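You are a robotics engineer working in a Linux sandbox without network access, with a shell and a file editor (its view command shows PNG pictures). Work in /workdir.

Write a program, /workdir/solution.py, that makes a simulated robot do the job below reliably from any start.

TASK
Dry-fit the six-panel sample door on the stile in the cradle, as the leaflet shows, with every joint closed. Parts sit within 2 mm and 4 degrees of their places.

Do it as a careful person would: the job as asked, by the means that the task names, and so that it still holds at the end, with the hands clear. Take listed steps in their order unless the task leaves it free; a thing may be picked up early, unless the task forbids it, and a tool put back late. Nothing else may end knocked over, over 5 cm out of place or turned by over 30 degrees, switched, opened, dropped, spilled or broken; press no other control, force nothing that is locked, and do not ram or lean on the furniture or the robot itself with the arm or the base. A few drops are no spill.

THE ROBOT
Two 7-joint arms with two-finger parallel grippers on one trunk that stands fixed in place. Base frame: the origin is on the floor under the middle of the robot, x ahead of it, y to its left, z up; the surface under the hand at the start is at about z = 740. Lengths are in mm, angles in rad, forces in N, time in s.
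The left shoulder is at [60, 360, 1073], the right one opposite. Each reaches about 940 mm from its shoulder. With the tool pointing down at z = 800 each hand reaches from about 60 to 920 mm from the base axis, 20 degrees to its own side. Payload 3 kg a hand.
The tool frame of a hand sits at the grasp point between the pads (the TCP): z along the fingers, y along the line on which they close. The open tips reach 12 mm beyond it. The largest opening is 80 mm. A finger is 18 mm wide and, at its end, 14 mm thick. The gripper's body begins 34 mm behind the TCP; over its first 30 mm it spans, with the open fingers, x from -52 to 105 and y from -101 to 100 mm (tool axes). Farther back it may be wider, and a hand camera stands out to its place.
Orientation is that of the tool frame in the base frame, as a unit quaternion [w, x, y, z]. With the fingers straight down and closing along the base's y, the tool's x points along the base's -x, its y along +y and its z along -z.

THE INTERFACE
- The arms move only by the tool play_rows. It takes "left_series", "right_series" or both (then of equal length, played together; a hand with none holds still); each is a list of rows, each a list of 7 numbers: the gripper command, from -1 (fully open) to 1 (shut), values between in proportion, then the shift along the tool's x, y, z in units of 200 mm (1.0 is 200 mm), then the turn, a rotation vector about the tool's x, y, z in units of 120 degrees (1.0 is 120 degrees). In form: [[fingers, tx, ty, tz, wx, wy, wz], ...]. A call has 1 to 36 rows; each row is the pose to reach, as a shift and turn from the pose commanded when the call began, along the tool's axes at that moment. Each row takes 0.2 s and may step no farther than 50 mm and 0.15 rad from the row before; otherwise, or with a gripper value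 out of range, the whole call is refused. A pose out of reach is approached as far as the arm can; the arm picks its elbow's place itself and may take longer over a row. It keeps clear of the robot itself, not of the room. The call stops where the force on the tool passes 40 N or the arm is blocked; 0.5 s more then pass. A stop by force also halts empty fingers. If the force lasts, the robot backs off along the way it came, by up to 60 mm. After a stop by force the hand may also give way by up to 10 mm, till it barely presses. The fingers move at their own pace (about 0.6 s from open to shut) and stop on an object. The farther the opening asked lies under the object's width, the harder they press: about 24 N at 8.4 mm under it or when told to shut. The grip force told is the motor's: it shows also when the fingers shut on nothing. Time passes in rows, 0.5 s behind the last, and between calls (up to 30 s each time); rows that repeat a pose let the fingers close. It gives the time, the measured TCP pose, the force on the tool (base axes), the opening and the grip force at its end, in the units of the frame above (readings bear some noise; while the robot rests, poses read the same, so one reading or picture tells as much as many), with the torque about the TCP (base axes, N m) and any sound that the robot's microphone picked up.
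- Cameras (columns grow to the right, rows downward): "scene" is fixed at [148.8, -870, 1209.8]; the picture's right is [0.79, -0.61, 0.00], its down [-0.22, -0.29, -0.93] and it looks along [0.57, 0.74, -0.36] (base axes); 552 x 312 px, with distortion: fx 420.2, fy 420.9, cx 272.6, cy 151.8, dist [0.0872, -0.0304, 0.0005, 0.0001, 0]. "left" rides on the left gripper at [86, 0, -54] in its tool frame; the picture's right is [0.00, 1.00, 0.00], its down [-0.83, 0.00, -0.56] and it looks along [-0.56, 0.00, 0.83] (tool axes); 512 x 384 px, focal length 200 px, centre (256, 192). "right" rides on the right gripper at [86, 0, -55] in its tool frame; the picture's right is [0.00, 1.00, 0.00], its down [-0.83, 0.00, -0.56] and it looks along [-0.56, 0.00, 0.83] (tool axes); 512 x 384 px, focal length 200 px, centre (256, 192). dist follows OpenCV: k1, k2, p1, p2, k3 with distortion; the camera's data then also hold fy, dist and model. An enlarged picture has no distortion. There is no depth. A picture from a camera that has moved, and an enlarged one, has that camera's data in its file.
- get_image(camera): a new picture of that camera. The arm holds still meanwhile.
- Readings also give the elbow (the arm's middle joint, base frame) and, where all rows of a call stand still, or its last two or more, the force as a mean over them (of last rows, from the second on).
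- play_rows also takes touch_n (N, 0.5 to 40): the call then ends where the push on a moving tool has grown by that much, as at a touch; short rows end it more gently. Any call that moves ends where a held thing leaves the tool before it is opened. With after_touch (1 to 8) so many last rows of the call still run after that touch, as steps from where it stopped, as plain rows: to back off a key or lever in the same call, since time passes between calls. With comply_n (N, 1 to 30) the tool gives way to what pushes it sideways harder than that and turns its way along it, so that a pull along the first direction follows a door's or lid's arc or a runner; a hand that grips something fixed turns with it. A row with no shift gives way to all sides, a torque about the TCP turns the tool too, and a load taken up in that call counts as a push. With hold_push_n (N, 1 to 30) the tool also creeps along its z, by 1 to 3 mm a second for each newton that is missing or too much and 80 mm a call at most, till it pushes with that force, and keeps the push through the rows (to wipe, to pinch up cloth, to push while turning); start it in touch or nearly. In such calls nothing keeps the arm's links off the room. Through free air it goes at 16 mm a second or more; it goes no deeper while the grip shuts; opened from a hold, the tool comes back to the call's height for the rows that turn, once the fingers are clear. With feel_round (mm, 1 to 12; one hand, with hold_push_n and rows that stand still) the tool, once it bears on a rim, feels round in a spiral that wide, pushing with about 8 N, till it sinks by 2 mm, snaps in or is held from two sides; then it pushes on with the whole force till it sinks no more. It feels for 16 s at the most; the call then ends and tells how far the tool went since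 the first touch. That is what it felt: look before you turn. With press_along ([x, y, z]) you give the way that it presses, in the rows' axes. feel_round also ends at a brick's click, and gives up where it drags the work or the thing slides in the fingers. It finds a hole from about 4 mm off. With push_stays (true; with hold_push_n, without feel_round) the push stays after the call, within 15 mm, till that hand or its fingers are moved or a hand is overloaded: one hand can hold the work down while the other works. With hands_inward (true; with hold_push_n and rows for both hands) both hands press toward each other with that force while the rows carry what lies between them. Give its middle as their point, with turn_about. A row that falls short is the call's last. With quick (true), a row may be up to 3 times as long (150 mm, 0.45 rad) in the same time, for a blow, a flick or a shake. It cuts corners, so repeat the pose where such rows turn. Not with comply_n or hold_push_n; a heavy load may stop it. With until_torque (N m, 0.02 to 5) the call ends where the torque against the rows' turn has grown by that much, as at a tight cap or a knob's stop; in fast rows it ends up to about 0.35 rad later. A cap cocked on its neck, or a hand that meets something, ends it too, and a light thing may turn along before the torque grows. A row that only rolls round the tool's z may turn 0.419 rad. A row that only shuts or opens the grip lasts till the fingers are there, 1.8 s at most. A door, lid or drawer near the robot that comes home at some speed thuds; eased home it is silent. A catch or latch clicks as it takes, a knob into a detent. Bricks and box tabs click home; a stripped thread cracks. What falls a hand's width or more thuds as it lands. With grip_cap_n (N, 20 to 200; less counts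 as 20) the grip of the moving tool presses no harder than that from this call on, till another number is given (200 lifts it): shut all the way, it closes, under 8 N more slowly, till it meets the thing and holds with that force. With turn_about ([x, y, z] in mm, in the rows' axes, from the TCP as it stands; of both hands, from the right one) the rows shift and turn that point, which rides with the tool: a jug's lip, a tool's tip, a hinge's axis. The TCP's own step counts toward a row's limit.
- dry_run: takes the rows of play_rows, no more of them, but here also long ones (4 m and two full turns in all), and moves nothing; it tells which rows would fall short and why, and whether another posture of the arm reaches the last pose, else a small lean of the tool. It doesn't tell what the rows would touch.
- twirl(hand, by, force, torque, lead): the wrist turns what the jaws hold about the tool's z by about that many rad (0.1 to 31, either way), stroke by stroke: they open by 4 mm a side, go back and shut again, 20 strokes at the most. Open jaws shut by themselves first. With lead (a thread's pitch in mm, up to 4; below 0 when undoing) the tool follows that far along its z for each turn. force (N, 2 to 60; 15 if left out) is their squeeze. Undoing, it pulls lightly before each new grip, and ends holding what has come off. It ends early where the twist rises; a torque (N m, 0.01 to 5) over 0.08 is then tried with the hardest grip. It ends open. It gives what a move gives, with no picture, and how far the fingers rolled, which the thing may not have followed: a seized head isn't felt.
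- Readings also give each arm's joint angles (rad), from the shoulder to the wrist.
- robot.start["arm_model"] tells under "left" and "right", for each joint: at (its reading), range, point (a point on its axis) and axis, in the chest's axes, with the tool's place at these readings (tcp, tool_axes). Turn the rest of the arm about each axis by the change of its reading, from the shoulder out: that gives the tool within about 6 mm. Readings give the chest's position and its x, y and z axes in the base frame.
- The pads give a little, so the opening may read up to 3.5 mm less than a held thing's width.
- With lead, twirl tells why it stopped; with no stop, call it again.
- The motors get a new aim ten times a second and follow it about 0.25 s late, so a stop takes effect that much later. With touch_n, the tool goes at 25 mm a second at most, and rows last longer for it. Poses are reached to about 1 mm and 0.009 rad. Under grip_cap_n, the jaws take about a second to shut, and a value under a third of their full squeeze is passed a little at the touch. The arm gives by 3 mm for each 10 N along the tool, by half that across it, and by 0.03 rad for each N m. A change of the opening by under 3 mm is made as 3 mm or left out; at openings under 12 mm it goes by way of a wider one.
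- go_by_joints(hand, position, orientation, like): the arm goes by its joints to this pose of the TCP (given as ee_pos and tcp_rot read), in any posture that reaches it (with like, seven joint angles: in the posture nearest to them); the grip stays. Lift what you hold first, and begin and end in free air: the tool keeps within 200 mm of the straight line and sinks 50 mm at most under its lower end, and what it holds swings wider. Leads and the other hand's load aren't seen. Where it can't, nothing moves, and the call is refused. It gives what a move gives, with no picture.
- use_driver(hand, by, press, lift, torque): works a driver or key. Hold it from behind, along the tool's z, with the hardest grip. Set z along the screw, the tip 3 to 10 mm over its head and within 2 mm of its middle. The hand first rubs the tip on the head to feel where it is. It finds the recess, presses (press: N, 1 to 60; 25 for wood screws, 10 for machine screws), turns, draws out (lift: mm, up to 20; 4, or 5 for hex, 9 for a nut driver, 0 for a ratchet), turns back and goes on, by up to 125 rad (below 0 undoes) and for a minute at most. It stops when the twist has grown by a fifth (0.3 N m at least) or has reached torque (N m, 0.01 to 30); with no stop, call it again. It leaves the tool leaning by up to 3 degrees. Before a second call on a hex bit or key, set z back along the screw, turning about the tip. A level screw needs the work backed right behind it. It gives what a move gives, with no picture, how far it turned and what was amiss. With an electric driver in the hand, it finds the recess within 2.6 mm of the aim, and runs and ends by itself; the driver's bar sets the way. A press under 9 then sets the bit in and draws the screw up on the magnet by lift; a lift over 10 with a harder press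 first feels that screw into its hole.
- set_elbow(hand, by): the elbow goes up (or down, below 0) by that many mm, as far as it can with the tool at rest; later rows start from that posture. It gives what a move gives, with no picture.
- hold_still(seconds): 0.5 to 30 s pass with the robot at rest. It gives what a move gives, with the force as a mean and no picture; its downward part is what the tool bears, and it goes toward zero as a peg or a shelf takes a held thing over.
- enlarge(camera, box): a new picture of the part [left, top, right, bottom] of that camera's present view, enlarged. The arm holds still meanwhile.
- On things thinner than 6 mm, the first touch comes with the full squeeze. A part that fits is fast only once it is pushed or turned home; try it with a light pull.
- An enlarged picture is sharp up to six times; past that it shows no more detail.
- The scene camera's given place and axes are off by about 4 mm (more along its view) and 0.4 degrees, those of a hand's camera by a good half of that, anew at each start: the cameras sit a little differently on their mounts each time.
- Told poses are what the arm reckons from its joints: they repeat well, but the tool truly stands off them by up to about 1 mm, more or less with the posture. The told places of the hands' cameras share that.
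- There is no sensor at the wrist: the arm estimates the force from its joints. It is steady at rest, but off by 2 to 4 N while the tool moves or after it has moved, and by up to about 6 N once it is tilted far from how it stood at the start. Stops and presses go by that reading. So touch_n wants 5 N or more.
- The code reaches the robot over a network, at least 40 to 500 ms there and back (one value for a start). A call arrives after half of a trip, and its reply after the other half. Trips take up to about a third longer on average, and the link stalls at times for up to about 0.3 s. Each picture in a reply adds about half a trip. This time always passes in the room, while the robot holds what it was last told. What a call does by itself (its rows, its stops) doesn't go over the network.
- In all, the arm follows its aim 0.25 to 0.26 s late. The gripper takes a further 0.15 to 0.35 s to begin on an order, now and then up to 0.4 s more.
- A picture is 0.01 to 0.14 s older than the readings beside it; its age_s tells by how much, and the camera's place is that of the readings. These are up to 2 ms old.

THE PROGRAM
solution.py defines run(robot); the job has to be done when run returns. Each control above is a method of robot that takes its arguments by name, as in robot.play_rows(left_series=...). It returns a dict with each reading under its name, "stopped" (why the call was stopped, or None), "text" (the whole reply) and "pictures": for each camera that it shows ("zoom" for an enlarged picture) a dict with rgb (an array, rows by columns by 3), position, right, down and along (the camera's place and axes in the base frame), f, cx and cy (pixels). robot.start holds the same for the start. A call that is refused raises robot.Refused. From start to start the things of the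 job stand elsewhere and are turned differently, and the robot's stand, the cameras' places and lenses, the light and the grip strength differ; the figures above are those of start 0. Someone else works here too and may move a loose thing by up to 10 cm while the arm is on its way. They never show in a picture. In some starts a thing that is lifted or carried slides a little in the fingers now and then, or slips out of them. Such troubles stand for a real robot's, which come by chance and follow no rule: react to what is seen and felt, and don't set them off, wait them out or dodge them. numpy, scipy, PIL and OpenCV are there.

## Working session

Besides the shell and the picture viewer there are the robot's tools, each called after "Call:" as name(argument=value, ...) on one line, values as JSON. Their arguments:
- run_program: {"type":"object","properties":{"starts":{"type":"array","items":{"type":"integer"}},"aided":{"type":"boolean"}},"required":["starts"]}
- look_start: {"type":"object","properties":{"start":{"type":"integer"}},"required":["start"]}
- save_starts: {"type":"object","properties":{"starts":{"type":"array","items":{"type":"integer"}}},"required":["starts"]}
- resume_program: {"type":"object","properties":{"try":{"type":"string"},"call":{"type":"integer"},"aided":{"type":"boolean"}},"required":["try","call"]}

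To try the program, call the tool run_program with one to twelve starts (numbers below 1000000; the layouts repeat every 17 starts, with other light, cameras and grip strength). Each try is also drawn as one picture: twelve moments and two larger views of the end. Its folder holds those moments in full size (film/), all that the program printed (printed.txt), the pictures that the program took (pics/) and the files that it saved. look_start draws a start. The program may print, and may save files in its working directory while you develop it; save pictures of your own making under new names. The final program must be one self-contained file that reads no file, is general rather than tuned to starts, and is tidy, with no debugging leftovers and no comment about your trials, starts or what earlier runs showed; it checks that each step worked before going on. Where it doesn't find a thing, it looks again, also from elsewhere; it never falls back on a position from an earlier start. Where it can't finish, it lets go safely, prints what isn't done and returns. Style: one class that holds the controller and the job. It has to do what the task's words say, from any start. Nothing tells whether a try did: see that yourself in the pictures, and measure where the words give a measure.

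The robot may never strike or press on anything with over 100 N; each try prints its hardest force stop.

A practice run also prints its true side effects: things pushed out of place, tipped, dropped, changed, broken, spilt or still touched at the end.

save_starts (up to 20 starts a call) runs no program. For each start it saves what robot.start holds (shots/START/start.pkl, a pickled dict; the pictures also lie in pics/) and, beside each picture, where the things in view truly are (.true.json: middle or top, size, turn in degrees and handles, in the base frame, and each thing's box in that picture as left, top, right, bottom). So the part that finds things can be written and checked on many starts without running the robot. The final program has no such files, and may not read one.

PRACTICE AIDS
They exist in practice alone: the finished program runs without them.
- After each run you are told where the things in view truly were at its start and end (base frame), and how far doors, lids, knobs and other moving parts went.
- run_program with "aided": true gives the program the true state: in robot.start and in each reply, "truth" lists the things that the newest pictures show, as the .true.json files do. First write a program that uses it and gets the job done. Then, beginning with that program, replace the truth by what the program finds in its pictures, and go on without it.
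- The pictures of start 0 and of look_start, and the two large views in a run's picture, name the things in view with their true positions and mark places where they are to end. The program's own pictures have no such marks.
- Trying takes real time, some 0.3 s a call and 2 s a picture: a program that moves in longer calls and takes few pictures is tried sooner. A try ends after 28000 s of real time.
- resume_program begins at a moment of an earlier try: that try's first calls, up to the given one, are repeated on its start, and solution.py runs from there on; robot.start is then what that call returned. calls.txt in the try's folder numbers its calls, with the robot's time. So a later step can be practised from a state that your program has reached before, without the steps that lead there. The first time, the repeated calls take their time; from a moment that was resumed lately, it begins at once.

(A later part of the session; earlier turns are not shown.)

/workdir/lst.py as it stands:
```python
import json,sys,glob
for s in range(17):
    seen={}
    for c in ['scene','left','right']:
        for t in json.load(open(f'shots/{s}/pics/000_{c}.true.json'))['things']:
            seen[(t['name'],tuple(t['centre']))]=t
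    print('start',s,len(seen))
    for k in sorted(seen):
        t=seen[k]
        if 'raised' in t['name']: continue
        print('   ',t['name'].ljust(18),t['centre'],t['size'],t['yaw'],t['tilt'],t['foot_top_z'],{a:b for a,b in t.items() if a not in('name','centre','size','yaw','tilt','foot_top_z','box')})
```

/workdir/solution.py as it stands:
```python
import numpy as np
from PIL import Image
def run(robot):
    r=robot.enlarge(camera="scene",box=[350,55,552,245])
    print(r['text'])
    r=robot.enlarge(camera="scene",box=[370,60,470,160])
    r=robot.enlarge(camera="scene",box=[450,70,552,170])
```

View /workdir/pics/m0.png

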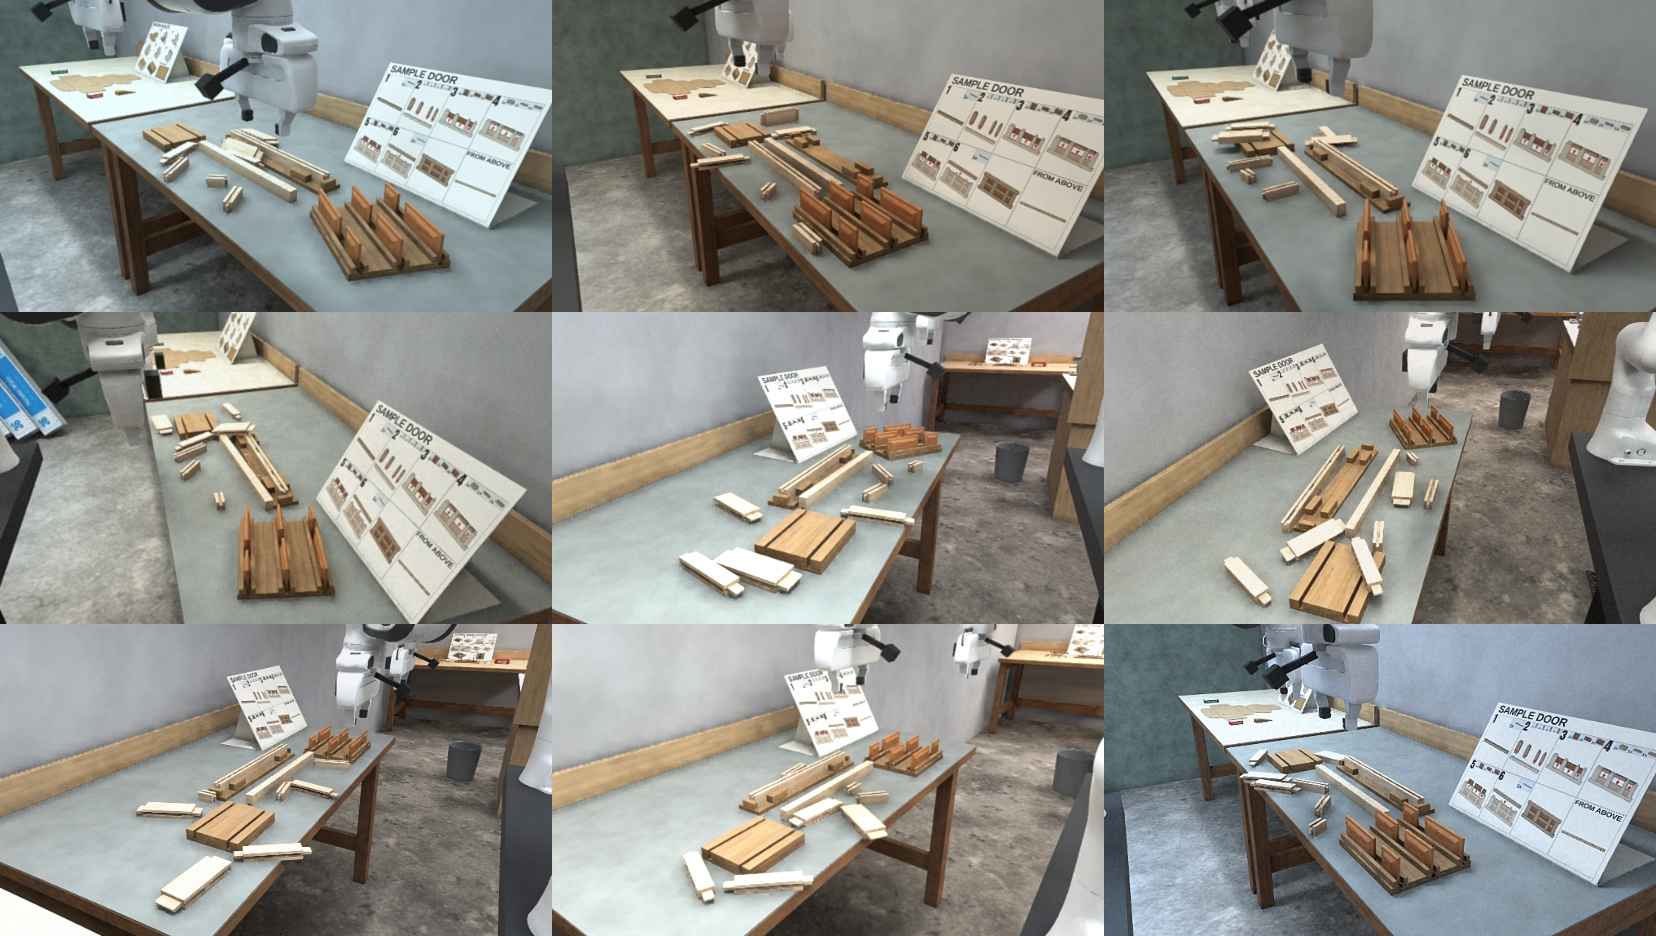

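View /workdir/pics/m1.png

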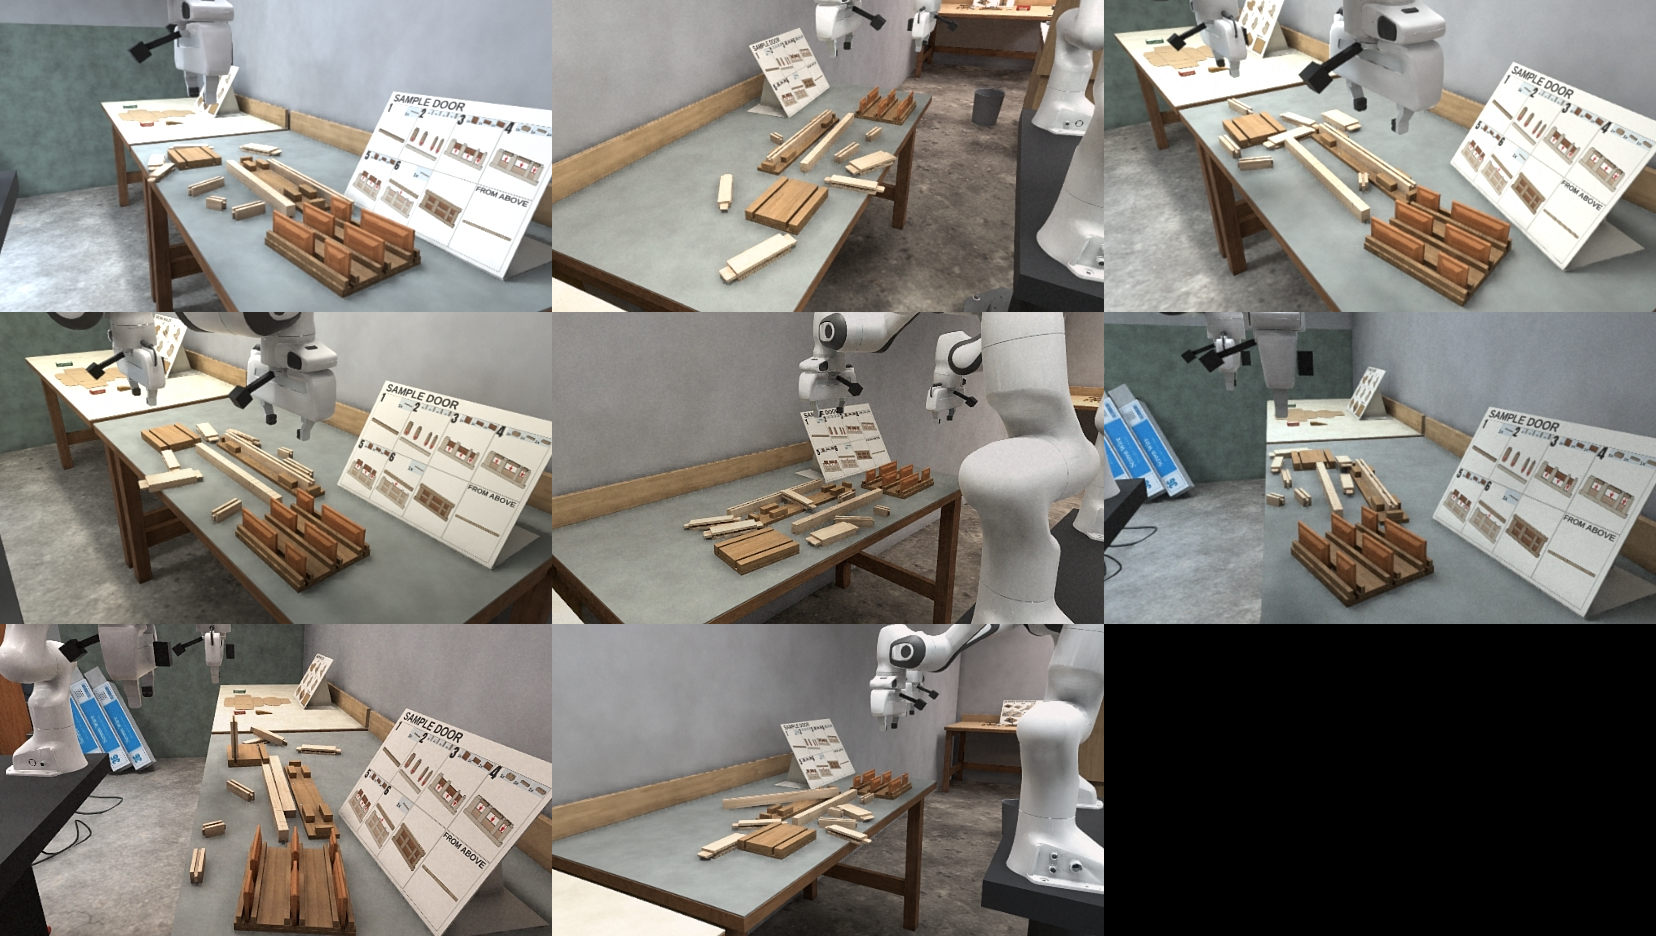

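```bash
mkdir -p /workdir/dev; cd /workdir; cat > dev/base.py <<'E'
import numpy as np, json, pickle, time
from scipy.spatial.transform import Rotation as Rot
def Rz(a): return Rot.from_euler('z',a,degrees=True).as_matrix()
def Ry(a): return Rot.from_euler('y',a,degrees=True).as_matrix()
def Rx(a): return Rot.from_euler('x',a,degrees=True).as_matrix()
DOWN=np.diag([-1.,1.,-1.])
class B:
    def __init__(s,robot):
        s.r=robot; s.last=robot.start; s.g={'left':-1.,'right':-1.}; s.cmd={h:s.pose(h) for h in s.g}; s.truth=robot.start.get('truth')
    def pose(s,h):
        q=s.last[h+'_tcp_rot']
        return np.array(s.last[h+'_ee_pos'],float),Rot.from_quat([q[1],q[2],q[3],q[0]]).as_matrix()
    def take(s,r):
        if 'left_ee_pos' in r or 'right_ee_pos' in r: s.last={**s.last,**r}
        if r.get('truth'): s.truth=r['truth']
        return r
    def move(s,h,p=None,R=None,g=None,step=45,ang=.13,hold=0,**kw):
        p0,R0=s.cmd[h]
        p=p0 if p is None else np.array(p,float); R=R0 if R is None else R
        if g is not None: s.g[h]=g
        rv=Rot.from_matrix(R0.T@R).as_rotvec(); d=R0.T@(p-p0)
        n=int(max(1,np.ceil(np.linalg.norm(d)/step),np.ceil(np.linalg.norm(rv)/ang)))
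        if n+hold>36:
            s.move(h,(p0+p)/2,R0@Rot.from_rotvec(rv/2).as_matrix(),None,step,ang,**kw)
            return s.move(h,p,R,None,step,ang,hold,**kw)
        rows=[[s.g[h],*(d*min(i,n)/n/200),*(rv*min(i,n)/n/np.radians(120))] for i in range(1,n+1+hold)]
        r=s.take(s.r.play_rows(**{h+'_series':[[float(v) for v in x] for x in rows]},**kw))
        s.cmd[h]=s.pose(h) if r['stopped'] else (p,R)
        return r
    def campose(s,target,dist,R):
        along=R@np.array([-.563,0,.826])
        return np.array(target)-along*dist-R@np.array([86,0,-54.])
E
cat > dev/x1.py <<'E'
def run(robot):
    b=B(robot)
    print(robot.start.keys())
    try: print(open('/workdir/lst.py').read()[:20])
    except Exception as e: print(e)
    import os; print(os.getcwd())
    t=time.time()
    r=b.move('right',[620,-330,1050],Ry(-25)@DOWN); print(r['text'], r.keys(), time.time()-t)
    r=robot.get_image(camera='right'); print(r['text'],r.keys(), time.time()-t)
    for box in ([176,130,336,250],[176,200,336,320]):
        r=robot.enlarge(camera='right',box=box); print(r['text'], r['pictures']['zoom']['rgb'].shape,time.time()-t)
E
cat dev/base.py dev/x1.py > solution.py; python3 -c "import mujoco; print(mujoco.__version__)"
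```

```text
3.10.0
```

Call:
run_program(starts=[6], aided=true)

```text
start 6: the program ran to its end; ended at 2 s after 4 calls; force stops 0; side effects: none; picture: runs/004_start6/film.png
truly, at the start (base frame, mm): door stile middle [765.0, 0.0, 756.0], turned -90.0 degrees; bottom door rail middle [672.0, 555.0, 751.0], turned 177.0 degrees; lock door rail middle [918.0, 352.0, 751.0], turned -67.0 degrees; frieze door rail middle [591.0, 401.0, 751.0], turned 125.0 degrees; top door rail middle [651.0, 50.0, 751.0], turned -96.0 degrees; medium raised panel middle [715.0, -295.0, 779.0], turned -90.0 degrees; medium raised panel middle [715.0, -415.0, 779.0], turned -90.0 degrees; medium muntin middle [713.0, 108.0, 753.0], turned 100.0 degrees; long raised panel middle [640.0, -310.0, 779.0], turned -90.0 degrees; long raised panel middle [790.0, -400.0, 779.0], turned -90.0 degrees; long muntin middle [671.0, -169.0, 753.0], turned -163.0 degrees; short raised panel middle [640.0, -430.0, 779.0], turned -90.0 degrees; short raised panel middle [790.0, -280.0, 779.0], turned -90.0 degrees; short muntin middle [883.0, 241.0, 753.0], turned -178.0 degrees; door stile middle [870.0, 0.0, 768.0], turned -90.0 degrees; panel holder middle [715.0, -355.0, 754.0], turned -90.0 degrees
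truly, at the end (base frame, mm): door stile middle [765.0, 0.0, 756.0], turned -90.0 degrees; bottom door rail middle [672.0, 555.0, 751.0], turned 177.0 degrees; lock door rail middle [918.0, 352.0, 751.0], turned -67.0 degrees; frieze door rail middle [591.0, 401.0, 751.0], turned 125.0 degrees; top door rail middle [651.0, 50.0, 751.0], turned -96.0 degrees; medium raised panel middle [715.0, -295.0, 779.0], turned -90.0 degrees; medium raised panel middle [715.0, -415.0, 779.0], turned -90.0 degrees; medium muntin middle [713.0, 108.0, 753.0], turned 100.0 degrees; long raised panel middle [640.0, -310.0, 779.0], turned -90.0 degrees; long raised panel middle [790.0, -400.0, 779.0], turned -90.0 degrees; long muntin middle [671.0, -169.0, 753.0], turned -163.0 degrees; short raised panel middle [640.0, -430.0, 779.0], turned -90.0 degrees; short raised panel middle [790.0, -280.0, 779.0], turned -90.0 degrees; short muntin middle [883.0, 241.0, 753.0], turned -178.0 degrees; door stile middle [870.0, 0.0, 768.0], turned -90.0 degrees; panel holder middle [715.0, -355.0, 754.0], turned -90.0 degrees
dict_keys(['stopped', 'text', 'time_s', 'left_ee_pos', 'left_tcp_rot', 'left_ft_force', 'left_ft_torque', 'left_finger_gap', 'left_grasp_force', 'left_joint angles', 'left_elbow', 'right_ee_pos', 'right_tcp_rot', 'right_ft_force', 'right_ft_torque', 'right_finger_gap', 'right_grasp_force', 'right_joint angles', 'right_elbow', 'chest position', 'chest axes', 'truth', 'pictures', 'arm_model'])
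import json,sys,glob
/workdir/runs/004_start6
time_s: 1.5
left_ee_pos: [500.4, 164.5, 1007.1]
left_tcp_rot: [0.0, 0.0, 1.0, 0.0]
left_ft_force: [-0.2, -0.3, -0.3]
left_ft_torque: [-0.01, -0.05, 0.0]
left_finger_gap: 80.0
left_grasp_force: 0.1
left_joint angles: [0.326, -0.115, 0.091, 2.379, 0.014, 0.876, 0.407]
left_elbow: [101.0, 338.1, 1396.2]
right_ee_pos: [619.9, -330.3, 1049.7]
right_tcp_rot: [0.216, 0.0, 0.976, 0.001]
right_ft_force: [-0.5, 0.4, 0.6]
right_ft_torque: [-0.11, 0.14, 0.12]
right_finger_gap: 80.0
right_grasp_force: 0.0
right_joint angles: [0.031, -0.094, 0.023, 2.396, -0.051, 0.403, 0.096]
right_elbow: [112.1, -357.1, 1395.0]
right joints allow a turn about the tool's z of: [1.92, -3.84]
chest position: [0.2, -0.1, 1073.0]
chest axes: [[1.0, 0.0001, -0.0001], [-0.0001, 1.0, 0.0001], [0.0001, -0.0001, 1.0]] dict_keys(['stopped', 'text', 'time_s', 'left_ee_pos', 'left_tcp_rot', 'left_ft_force', 'left_ft_torque', 'left_finger_gap', 'left_grasp_force', 'left_joint angles', 'left_elbow', 'right_ee_pos', 'right_tcp_rot', 'right_ft_force', 'right_ft_torque', 'right_finger_gap', 'right_grasp_force', 'right_joint angles', 'right_elbow', "right joints allow a turn about the tool's z of", 'chest position', 'chest axes', 'truth', 'pictures']) 0.6884891986846924
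taken dict_keys(['stopped', 'text', 'taken', 'truth', 'pictures']) 1.2942330837249756
3.20 times; it has an f, cx and cy of its own (384, 512, 3) 1.624706745147705
3.20 times; it has an f, cx and cy of its own (384, 512, 3) 1.8998260498046875
```

```bash
cd /workdir; ls runs/004_start6/pics; cat > dev/mont.py <<'E'
import sys
from PIL import Image
def mont(files,out,cols=3,scale=1):
    ims=[Image.open(f).convert('RGB') if isinstance(f,str) else Image.fromarray(f) for f in files]
    w=max(i.size[0] for i in ims);h=max(i.size[1] for i in ims)
    cols=min(cols,len(ims))
    M=Image.new('RGB',(w*cols,h*((len(ims)+cols-1)//cols)))
    for i,im in enumerate(ims): M.paste(im,((i%cols)*w,(i//cols)*h))
    if scale!=1: M=M.resize((int(M.size[0]*scale),int(M.size[1]*scale)),Image.LANCZOS)
    M.save(out)
if __name__=='__main__':
    mont(sys.argv[3:],'/workdir/pics/m.png',int(sys.argv[1]),float(sys.argv[2]))
E
python3 dev/mont.py 3 1 runs/004_start6/pics/00[2-4]*.png
```

```text
000_left.json
000_left.png
000_right.json
000_right.png
000_scene.json
000_scene.png
002_right.json
002_right.png
003_zoom.json
003_zoom.png
004_zoom.json
004_zoom.png
```

View /workdir/pics/m.png

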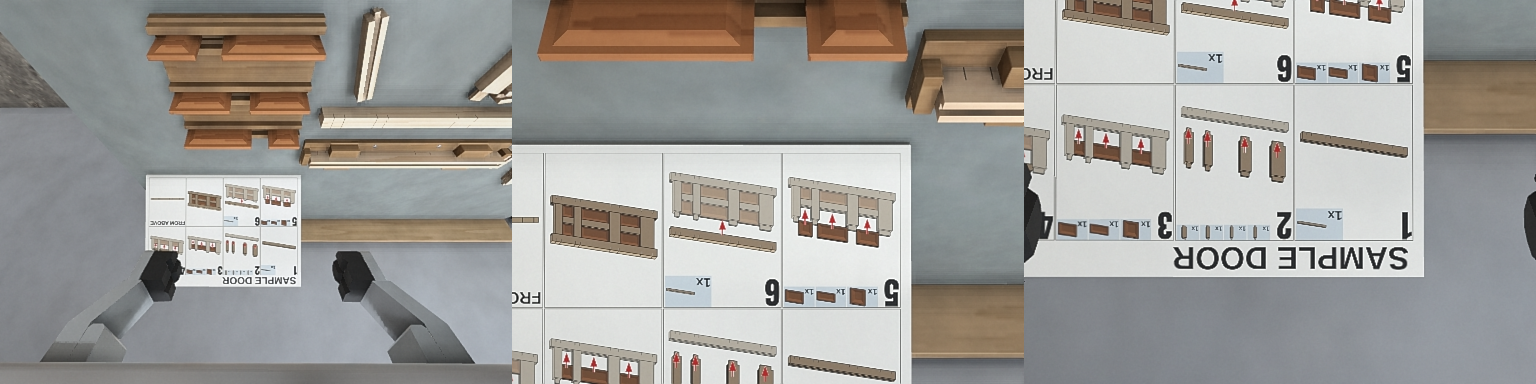

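```bash
cd /workdir; cat >> dev/base.py <<'E'
def proj(c,P):
    d=np.asarray(P,float)-c['position']
    z=d@c['along']
    return np.stack([c['cx']+c['f']*(d@c['right'])/z,c['cy']+c['f']*(d@c['down'])/z],-1)
def zoom(b,h,P,size,name=None):
    p,R=b.pose(h)
    c=dict(position=p+R@np.array([86,0,-54.]),right=R[:,1],down=R@np.array([-.826,0,-.563]),along=R@np.array([-.563,0,.826]),f=200,cx=256,cy=192)
    u=proj(c,P); w=max(86,min(512,size*200/((np.array(P)-c['position'])@c['along'])))
    l=np.clip(u[0]-w/2,0,512-w); t=np.clip(u[1]-w*3/8,0,384-w*.75)
    r=b.take(b.r.enlarge(camera=h,box=[int(l),int(t),int(l+w),int(t+w*.75)]))
    if name:
        pickle.dump(dict(r['pictures']['zoom'],truth=b.truth,tool=b.pose(h)),open(name+'.pkl','wb'))
        from PIL import Image
        Image.fromarray(r['pictures']['zoom']['rgb']).save(name+'.png')
    return r['pictures']['zoom']
E
cat > dev/x1.py <<'E'
def run(robot):
    b=B(robot)
    b.move('right',[740,-330,1030],Ry(-25)@DOWN)
    robot.get_image(camera='right')
    for box in ([256,150,356,225],[160,150,260,225],[256,85,356,160],[160,85,260,160]):
        r=robot.enlarge(camera='right',box=box)
    b.move('right',[500,-400,1100],DOWN)
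    for y in (-150,0,150):
        b.move('left',[900,y,900],DOWN)
        zoom(b,'left',[870,y,784],180,f'stileA_top_{y}')
        zoom(b,'left',[765,y,772],180,f'stileB_top_{y}')
    b.move('left',[760,0,950],DOWN)
    zoom(b,'left',[870,0,784],520,f'stile_all')
    zoom(b,'left',[870,190,784],120,f'stile_l')
    zoom(b,'left',[870,-190,784],120,f'stile_r')
    for n,P in dict(top=[651,50,751],frieze=[591,401,751],bottom=[672,555,751],lock=[918,352,751]).items():
        b.move('left',[P[0]+86,P[1],900],DOWN)
        zoom(b,'left',P,250,n+'_top')
E
cat dev/base.py dev/x1.py > solution.py
```

```text
(no output)
```

Call:
run_program(starts=[6], aided=true)

```text
start 6: the program ran to its end; ended at 24 s after 28 calls; force stops 0; side effects: none; picture: runs/005_start6/film.png
truly, at the start (base frame, mm): door stile middle [765.0, 0.0, 756.0], turned -90.0 degrees; bottom door rail middle [672.0, 555.0, 751.0], turned 177.0 degrees; lock door rail middle [918.0, 352.0, 751.0], turned -67.0 degrees; frieze door rail middle [591.0, 401.0, 751.0], turned 125.0 degrees; top door rail middle [651.0, 50.0, 751.0], turned -96.0 degrees; medium raised panel middle [715.0, -295.0, 779.0], turned -90.0 degrees; medium raised panel middle [715.0, -415.0, 779.0], turned -90.0 degrees; medium muntin middle [713.0, 108.0, 753.0], turned 100.0 degrees; long raised panel middle [640.0, -310.0, 779.0], turned -90.0 degrees; long raised panel middle [790.0, -400.0, 779.0], turned -90.0 degrees; long muntin middle [671.0, -169.0, 753.0], turned -163.0 degrees; short raised panel middle [640.0, -430.0, 779.0], turned -90.0 degrees; short raised panel middle [790.0, -280.0, 779.0], turned -90.0 degrees; short muntin middle [883.0, 241.0, 753.0], turned -178.0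 degrees; door stile middle [870.0, 0.0, 768.0], turned -90.0 degrees; panel holder middle [715.0, -355.0, 754.0], turned -90.0 degrees
truly, at the end (base frame, mm): door stile middle [765.0, 0.0, 756.0], turned -90.0 degrees; bottom door rail middle [672.0, 555.0, 751.0], turned 177.0 degrees; lock door rail middle [918.0, 352.0, 751.0], turned -67.0 degrees; frieze door rail middle [591.0, 401.0, 751.0], turned 125.0 degrees; top door rail middle [651.0, 50.0, 751.0], turned -96.0 degrees; medium raised panel middle [715.0, -295.0, 779.0], turned -90.0 degrees; medium raised panel middle [715.0, -415.0, 779.0], turned -90.0 degrees; medium muntin middle [713.0, 108.0, 753.0], turned 100.0 degrees; long raised panel middle [640.0, -310.0, 779.0], turned -90.0 degrees; long raised panel middle [790.0, -400.0, 779.0], turned -90.0 degrees; long muntin middle [671.0, -169.0, 753.0], turned -163.0 degrees; short raised panel middle [640.0, -430.0, 779.0], turned -90.0 degrees; short raised panel middle [790.0, -280.0, 779.0], turned -90.0 degrees; short muntin middle [883.0, 241.0, 753.0], turned -178.0 degrees; door stile middle [870.0, 0.0, 768.0], turned -90.0 degrees; rail holder middle [730.0, 345.0, 754.0], turned -90.0 degrees
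```

```bash
cd /workdir; python3 - <<'E'
import sys,glob; sys.path.insert(0,'dev')
from mont import mont
from PIL import Image
import numpy as np
f=sorted(glob.glob('runs/005_start6/pics/*zoom.png'))[:4]
mont([np.array(Image.open(x))[::-1,::-1].copy() for x in f],'pics/a.png',2,1.4)
d='runs/005_start6/'
mont([d+n+'.png' for n in 'stileA_top_-150 stileA_top_0 stileA_top_150 stile_r stile_all stile_l top_top frieze_top bottom_top lock_top stileB_top_-150 stileB_top_150'.split()],'pics/b.png',3,1)
E
```

```text
(no output)
```

View /workdir/pics/a.png

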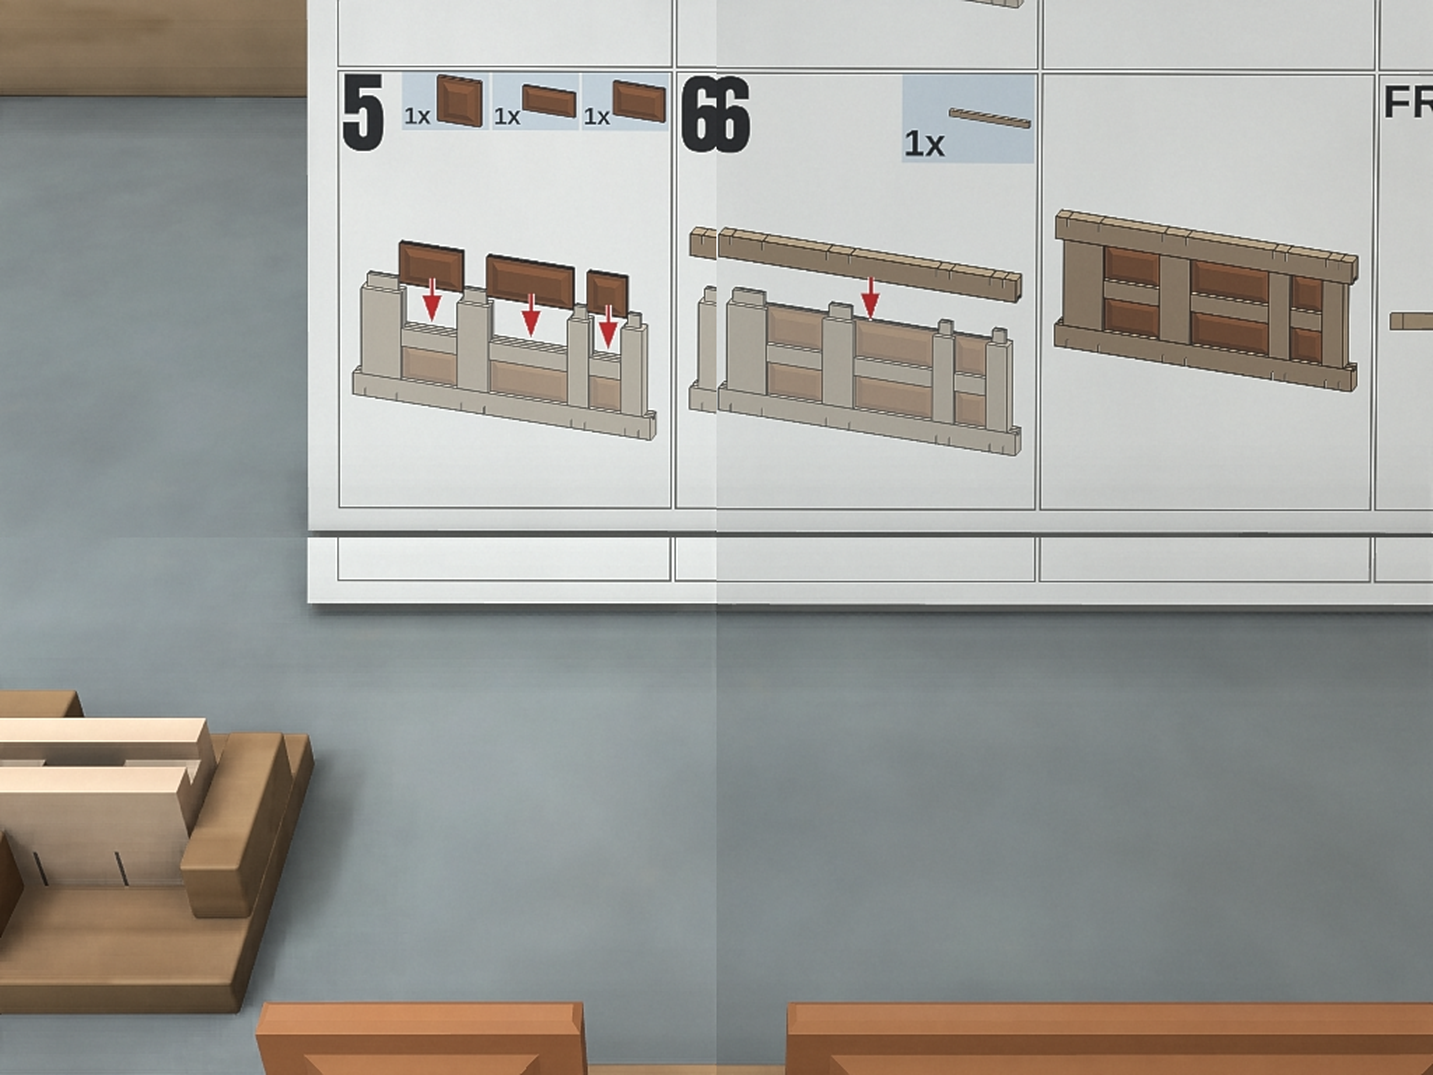

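View /workdir/pics/b.png

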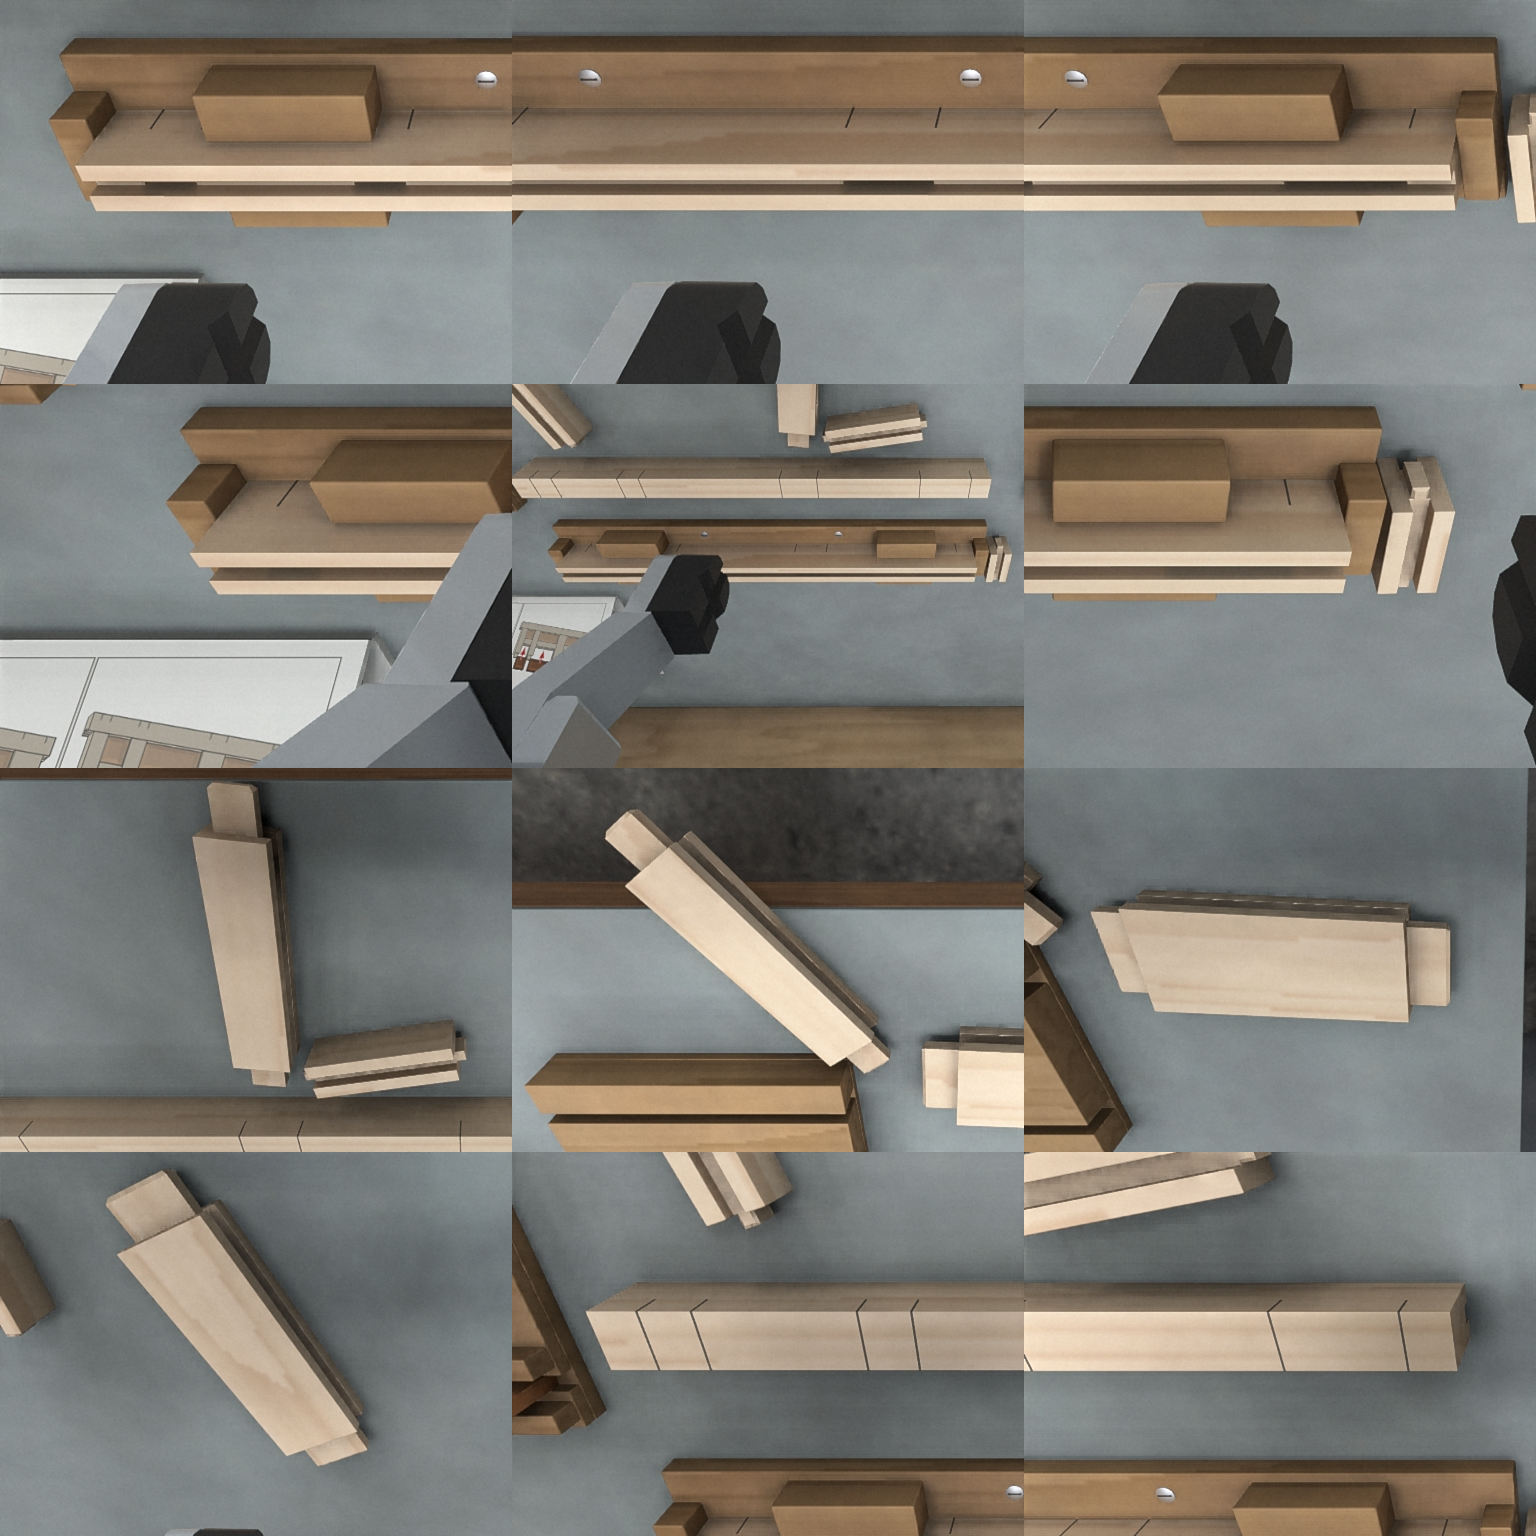

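```bash
cd /workdir; cat > dev/x1.py <<'E'
def look(b,h,P,yaw,pitch,dist,size,name):
    # camera axis: azimuth yaw, angle pitch from straight down
    R=Rz(yaw)@Ry(34.3-pitch)@DOWN
    p=b.campose(P,dist,R)
    cur=b.cmd[h][0]
    if np.linalg.norm(p-cur)>60 or np.abs(R-b.cmd[h][1]).max()>.1:
        b.move(h,[cur[0],cur[1],max(cur[2],950)]); b.move(h,[p[0],p[1],max(p[2],950)],R)
    r=b.move(h,p,R)
    e=np.linalg.norm(b.pose(h)[0]-p)
    if e>2 or r['stopped']: print(name,'off',e,r['stopped'])
    zoom(b,h,P,size,name)
def run(robot):
    b=B(robot)
    b.move('right',[500,-450,1100],DOWN)
    L='left'
    # start 7: stile A at 820,100
    for y in (-80,-10,160,270):
        look(b,L,[820,y,784],0,0,150,75,f'A_{y}')
    look(b,L,[820,311,775],-90,60,170,75,'A_end')
    look(b,L,[820,270,770],-90,25,150,75,'A_mort')
    look(b,L,[715,311,755],-90,65,200,75,'B_end')
    # top rail 697,580 yaw -116: long axis at yaw+-90
    a=np.array([np.cos(np.radians(-26)),np.sin(np.radians(-26)),0])
    c=np.array([697,580,751])
    look(b,L,c+a*68,-26,0,150,75,'top_e1')
    look(b,L,c-a*68,-26,0,150,75,'top_e2')
    look(b,L,c-a*68,-26,65,200,75,'top_end')
    look(b,L,c-a*68,64,65,200,75,'top_s1')
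    look(b,L,c-a*68,-116,65,200,75,'top_s2')
    a=np.array([np.cos(np.radians(-32)),np.sin(np.radians(-32)),0]); c=np.array([552,209,751])
    look(b,L,c-a*68,-32,0,150,90,'bot_e1')
    look(b,L,c-a*68,-32,65,200,90,'bot_end')
    look(b,L,[664,67,766],-2,0,150,75,'mun_top')
    look(b,L,[664,90,753],-92,60,200,75,'mun_end')
    b.move(L,[500,300,1100],DOWN)
    look(b,'right',[590,-330,809],0,0,150,75,'pan_top')
    look(b,'right',[590,-330,785],0,60,200,90,'pan_side')
    look(b,'right',[590,-355,785],90,60,200,90,'pan_end')
    look(b,'right',[665,-255,768],0,0,250,330,'holder')
    b.move('right',[560,-150,1050],Rz(90)@Ry(-50)@DOWN)
    for k,yaw in enumerate((0,-90,45)):
        b.move(L,[560,200,950],Rz(yaw)@DOWN,g=-1 if k!=2 else .4,hold=5)
        zoom(b,'right',[560,200,1030],360,f'hand{k}')
    b.move(L,[700,445,950],DOWN)
    zoom(b,L,[680,445,760],280,'rholder')
E
cat dev/base.py dev/x1.py > solution.py
```

```text
(no output)
```

Call:
run_program(starts=[7], aided=true)

```text
start 7: the program ran to its end; ended at 141 s after 91 calls; force stops 0; side effects: none; picture: runs/006_start7/film.png
truly, at the start (base frame, mm): door stile middle [715.0, 100.0, 756.0], turned -90.0 degrees; bottom door rail middle [552.0, 209.0, 751.0], turned 58.0 degrees; lock door rail middle [666.0, 237.0, 751.0], turned -8.0 degrees; frieze door rail middle [570.0, 521.0, 751.0], turned 132.0 degrees; top door rail middle [697.0, 580.0, 751.0], turned -116.0 degrees; medium raised panel middle [665.0, -195.0, 779.0], turned -90.0 degrees; medium raised panel middle [665.0, -315.0, 779.0], turned -90.0 degrees; medium muntin middle [593.0, 87.0, 753.0], turned -133.0 degrees; long raised panel middle [590.0, -210.0, 779.0], turned -90.0 degrees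; long raised panel middle [740.0, -300.0, 779.0], turned -90.0 degrees; long muntin middle [878.0, 72.0, 753.0], turned -84.0 degrees; short raised panel middle [590.0, -330.0, 779.0], turned -90.0 degrees; short raised panel middle [740.0, -180.0, 779.0], turned -90.0 degrees; short muntin middle [664.0, 67.0, 753.0], turned -92.0 degrees; door stile middle [820.0, 100.0, 768.0], turned -90.0 degrees; panel holder middle [665.0, -255.0, 754.0], turned -90.0 degrees
truly, at the end (base frame, mm): door stile middle [715.0, 100.0, 756.0], turned -90.0 degrees; bottom door rail middle [552.0, 209.0, 751.0], turned 58.0 degrees; lock door rail middle [666.0, 237.0, 751.0], turned -8.0 degrees; frieze door rail middle [570.0, 521.0, 751.0], turned 132.0 degrees; top door rail middle [697.0, 580.0, 751.0], turned -116.0 degrees; medium raised panel middle [665.0, -195.0, 779.0], turned -90.0 degrees; medium raised panel middle [665.0, -315.0, 779.0], turned -90.0 degrees; medium muntin middle [593.0, 87.0, 753.0], turned -133.0 degrees; long raised panel middle [590.0, -210.0, 779.0], turned -90.0 degrees; long raised panel middle [740.0, -300.0, 779.0], turned -90.0 degrees; long muntin middle [878.0, 72.0, 753.0], turned -84.0 degrees; short raised panel middle [590.0, -330.0, 779.0], turned -90.0 degrees; short raised panel middle [740.0, -180.0, 779.0], turned -90.0 degrees; short muntin middle [664.0, 67.0, 753.0], turned -92.0 degrees; door stile middle [820.0, 100.0, 768.0], turned -90.0 degrees; rail holder middle [680.0, 445.0, 754.0], turned -90.0 degrees
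A_-80 off 239.07293353905996 None
A_-10 off 238.03436728897753 None
A_160 off 238.6585236906443 None
A_270 off 238.45379713130242 None
A_end off 231.99634650732355 None
A_mort off 230.2198480964659 None
B_end off 212.44642622143365 None
top_e1 off 221.47308060134895 None
top_e2 off 201.40880504662812 None
top_end off 191.9790208428148 None
top_s1 off 196.80128929612806 None
top_s2 off 205.27647150781834 None
bot_e1 off 185.31971950416226 None
bot_end off 196.13165145391235 None
mun_top off 185.58969079720143 None
mun_end off 173.40126821984418 None
```

Call:
save_starts(starts=[17,18,30,32,49,1000])

```text
shots/17: start.pkl, pics/000_scene.true.json, pics/000_right.true.json, pics/000_left.true.json
shots/18: start.pkl, pics/000_scene.true.json, pics/000_right.true.json, pics/000_left.true.json
shots/30: start.pkl, pics/000_scene.true.json, pics/000_right.true.json, pics/000_left.true.json
shots/32: start.pkl, pics/000_scene.true.json, pics/000_right.true.json, pics/000_left.true.json
shots/49: start.pkl, pics/000_scene.true.json, pics/000_right.true.json, pics/000_left.true.json
shots/1000: start.pkl, pics/000_scene.true.json, pics/000_right.true.json, pics/000_left.true.json
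```

```bash
cd /workdir; python3 - <<'E'
import json,pickle
import numpy as np
def T(s):
    seen={}
    for c in ['scene','left','right']:
        for t in json.load(open(f'shots/{s}/pics/000_{c}.true.json'))['things']:
            seen[(t['name'],tuple(t['centre']))]=(t['yaw'],t['tilt'])
    return seen
for s in (17,18,30,32,49,1000):
    a,b=T(s),T(s%17); print(s,set(a.items())^set(b.items()))
for s in list(range(17))+[17,18]:
    d=pickle.load(open(f'shots/{s}/start.pkl','rb'))
    print(s,d['left_ee_pos'],d['right_ee_pos'],d['pictures']['scene']['position'],d['chest position'],d['arm_model']['left']['point'][0])
E
head -12 runs/006_start7/calls.txt
```

```text
17 set()
18 set()
30 {(('panel holder', (705.0, -286.0, 754.0)), (-89.0, 0)), (('rail holder', (667.0, 428.0, 754.0)), (-97.0, 0))}
32 {(('panel holder', (728.0, -336.0, 754.0)), (-99.0, 0)), (('rail holder', (666.0, 393.0, 754.0)), (-88.0, 0))}
49 set()
1000 {(('rail holder', (680.0, 545.0, 754.0)), (-90.0, 0)), (('panel holder', (702.0, -182.0, 754.0)), (-69.0, 0))}
0 [409.3, 33.4, 1093.6] [522.3, -360.4, 1014.9] [ 148.8 -870.  1209.8] [-0.0, 0.0, 1073.0] [60.0, 360.0, 0.0]
1 [665.9, 143.0, 1057.7] [449.8, -254.8, 1096.7] [ 201.6 -889.2 1190.3] [-0.1, -0.1, 1072.9] [60.0, 360.0, 0.0]
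2 [612.8, 265.4, 1085.4] [554.1, -333.7, 1090.8] [ 342.2 -816.1 1178.7] [0.1, 0.0, 1073.0] [60.0, 360.0, 0.0]
3 [527.9, 148.5, 1009.1] [489.2, -281.2, 1084.6] [ 514.5 -907.9 1339.6] [-0.0, -0.0, 1073.0] [60.0, 360.0, 0.0]
4 [585.5, 300.9, 1005.2] [626.4, -236.8, 1107.0] [ 346.2 1118.3 1153.6] [0.1, 0.1, 1073.1] [60.0, 360.0, 0.0]
5 [562.8, 224.3, 1087.3] [483.5, -246.8, 1095.5] [ 423.1  976.2 1352.8] [-0.0, -0.0, 1073.0] [60.0, 360.0, 0.0]
6 [500.3, 164.5, 1007.1] [516.0, -345.8, 1008.8] [ 249.3 1048.8 1220.9] [0.1, -0.0, 1073.0] [60.0, 360.0, 0.0]
7 [590.0, 225.3, 1080.1] [495.1, -280.5, 1044.7] [ 104.   994.5 1235.9] [-0.1, -0.1, 1073.0] [60.0, 360.0, 0.0]
8 [587.8, 218.2, 1035.8] [499.1, -260.2, 1069.8] [ 220.4 -857.1 1208.8] [0.1, -0.1, 1073.1] [60.0, 360.0, 0.0]
9 [677.0, 115.7, 1097.7] [523.8, -324.0, 1044.4] [  322.9 -1007.9  1121.8] [-0.2, 0.1, 1072.9] [60.0, 360.0, 0.0]
10 [639.4, 271.3, 1092.7] [528.5, -184.1, 1023.7] [ 269.  1148.5 1302.5] [0.1, -0.0, 1073.0] [60.0, 360.0, 0.0]
11 [554.9, 200.6, 1016.6] [591.9, -336.6, 1076.7] [ 280.2 -763.3 1291.2] [0.1, -0.2, 1072.9] [60.0, 360.0, 0.0]
12 [497.4, 167.1, 1010.0] [611.1, -218.5, 1028.7] [ 178.4 -773.2 1285. ] [-0.0, 0.2, 1073.1] [60.0, 360.0, 0.0]
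13 [653.4, 167.6, 1086.1] [551.7, -314.2, 1016.9] [-137.6 1042.9 1260.6] [-0.1, 0.0, 1073.2] [60.0, 360.0, 0.0]
14 [458.6, 263.0, 1048.0] [569.0, -227.8, 1059.1] [ 558.1 -905.1 1152.5] [0.1, 0.0, 1073.1] [60.0, 360.0, 0.0]
15 [581.0, 172.3, 1057.1] [478.4, -252.0, 1081.5] [ 634.4 -905.4 1189.8] [-0.1, -0.1, 1073.1] [60.0, 360.0, 0.0]
16 [500.8, 211.3, 1044.1] [556.6, -128.1, 1065.7] [  38.  1425.7 1159.6] [-0.1, -0.0, 1073.0] [60.0, 360.0, 0.0]
17 [428.1, 562.0, 1059.0] [585.5, -379.5, 1030.3] [  366.1 -1333.9  1296.2] [-0.0, 0.1, 1072.8] [60.0, 360.0, 0.0]
18 [606.1, 162.9, 1043.4] [546.0, -326.6, 1081.6] [  235.5 -1259.2  1283.3] [0.0, 0.1, 1072.9] [60.0, 360.0, 0.0]
1 1.4 s play_rows
2 2.2 s play_rows
3 4.5 s play_rows
4 5.6 s play_rows
5 5.7 s enlarge
6 7.1 s play_rows
7 8.1 s play_rows
8 9.5 s play_rows
9 9.7 s enlarge
10 11.1 s play_rows
11 12.5 s play_rows
12 13.7 s play_rows
```

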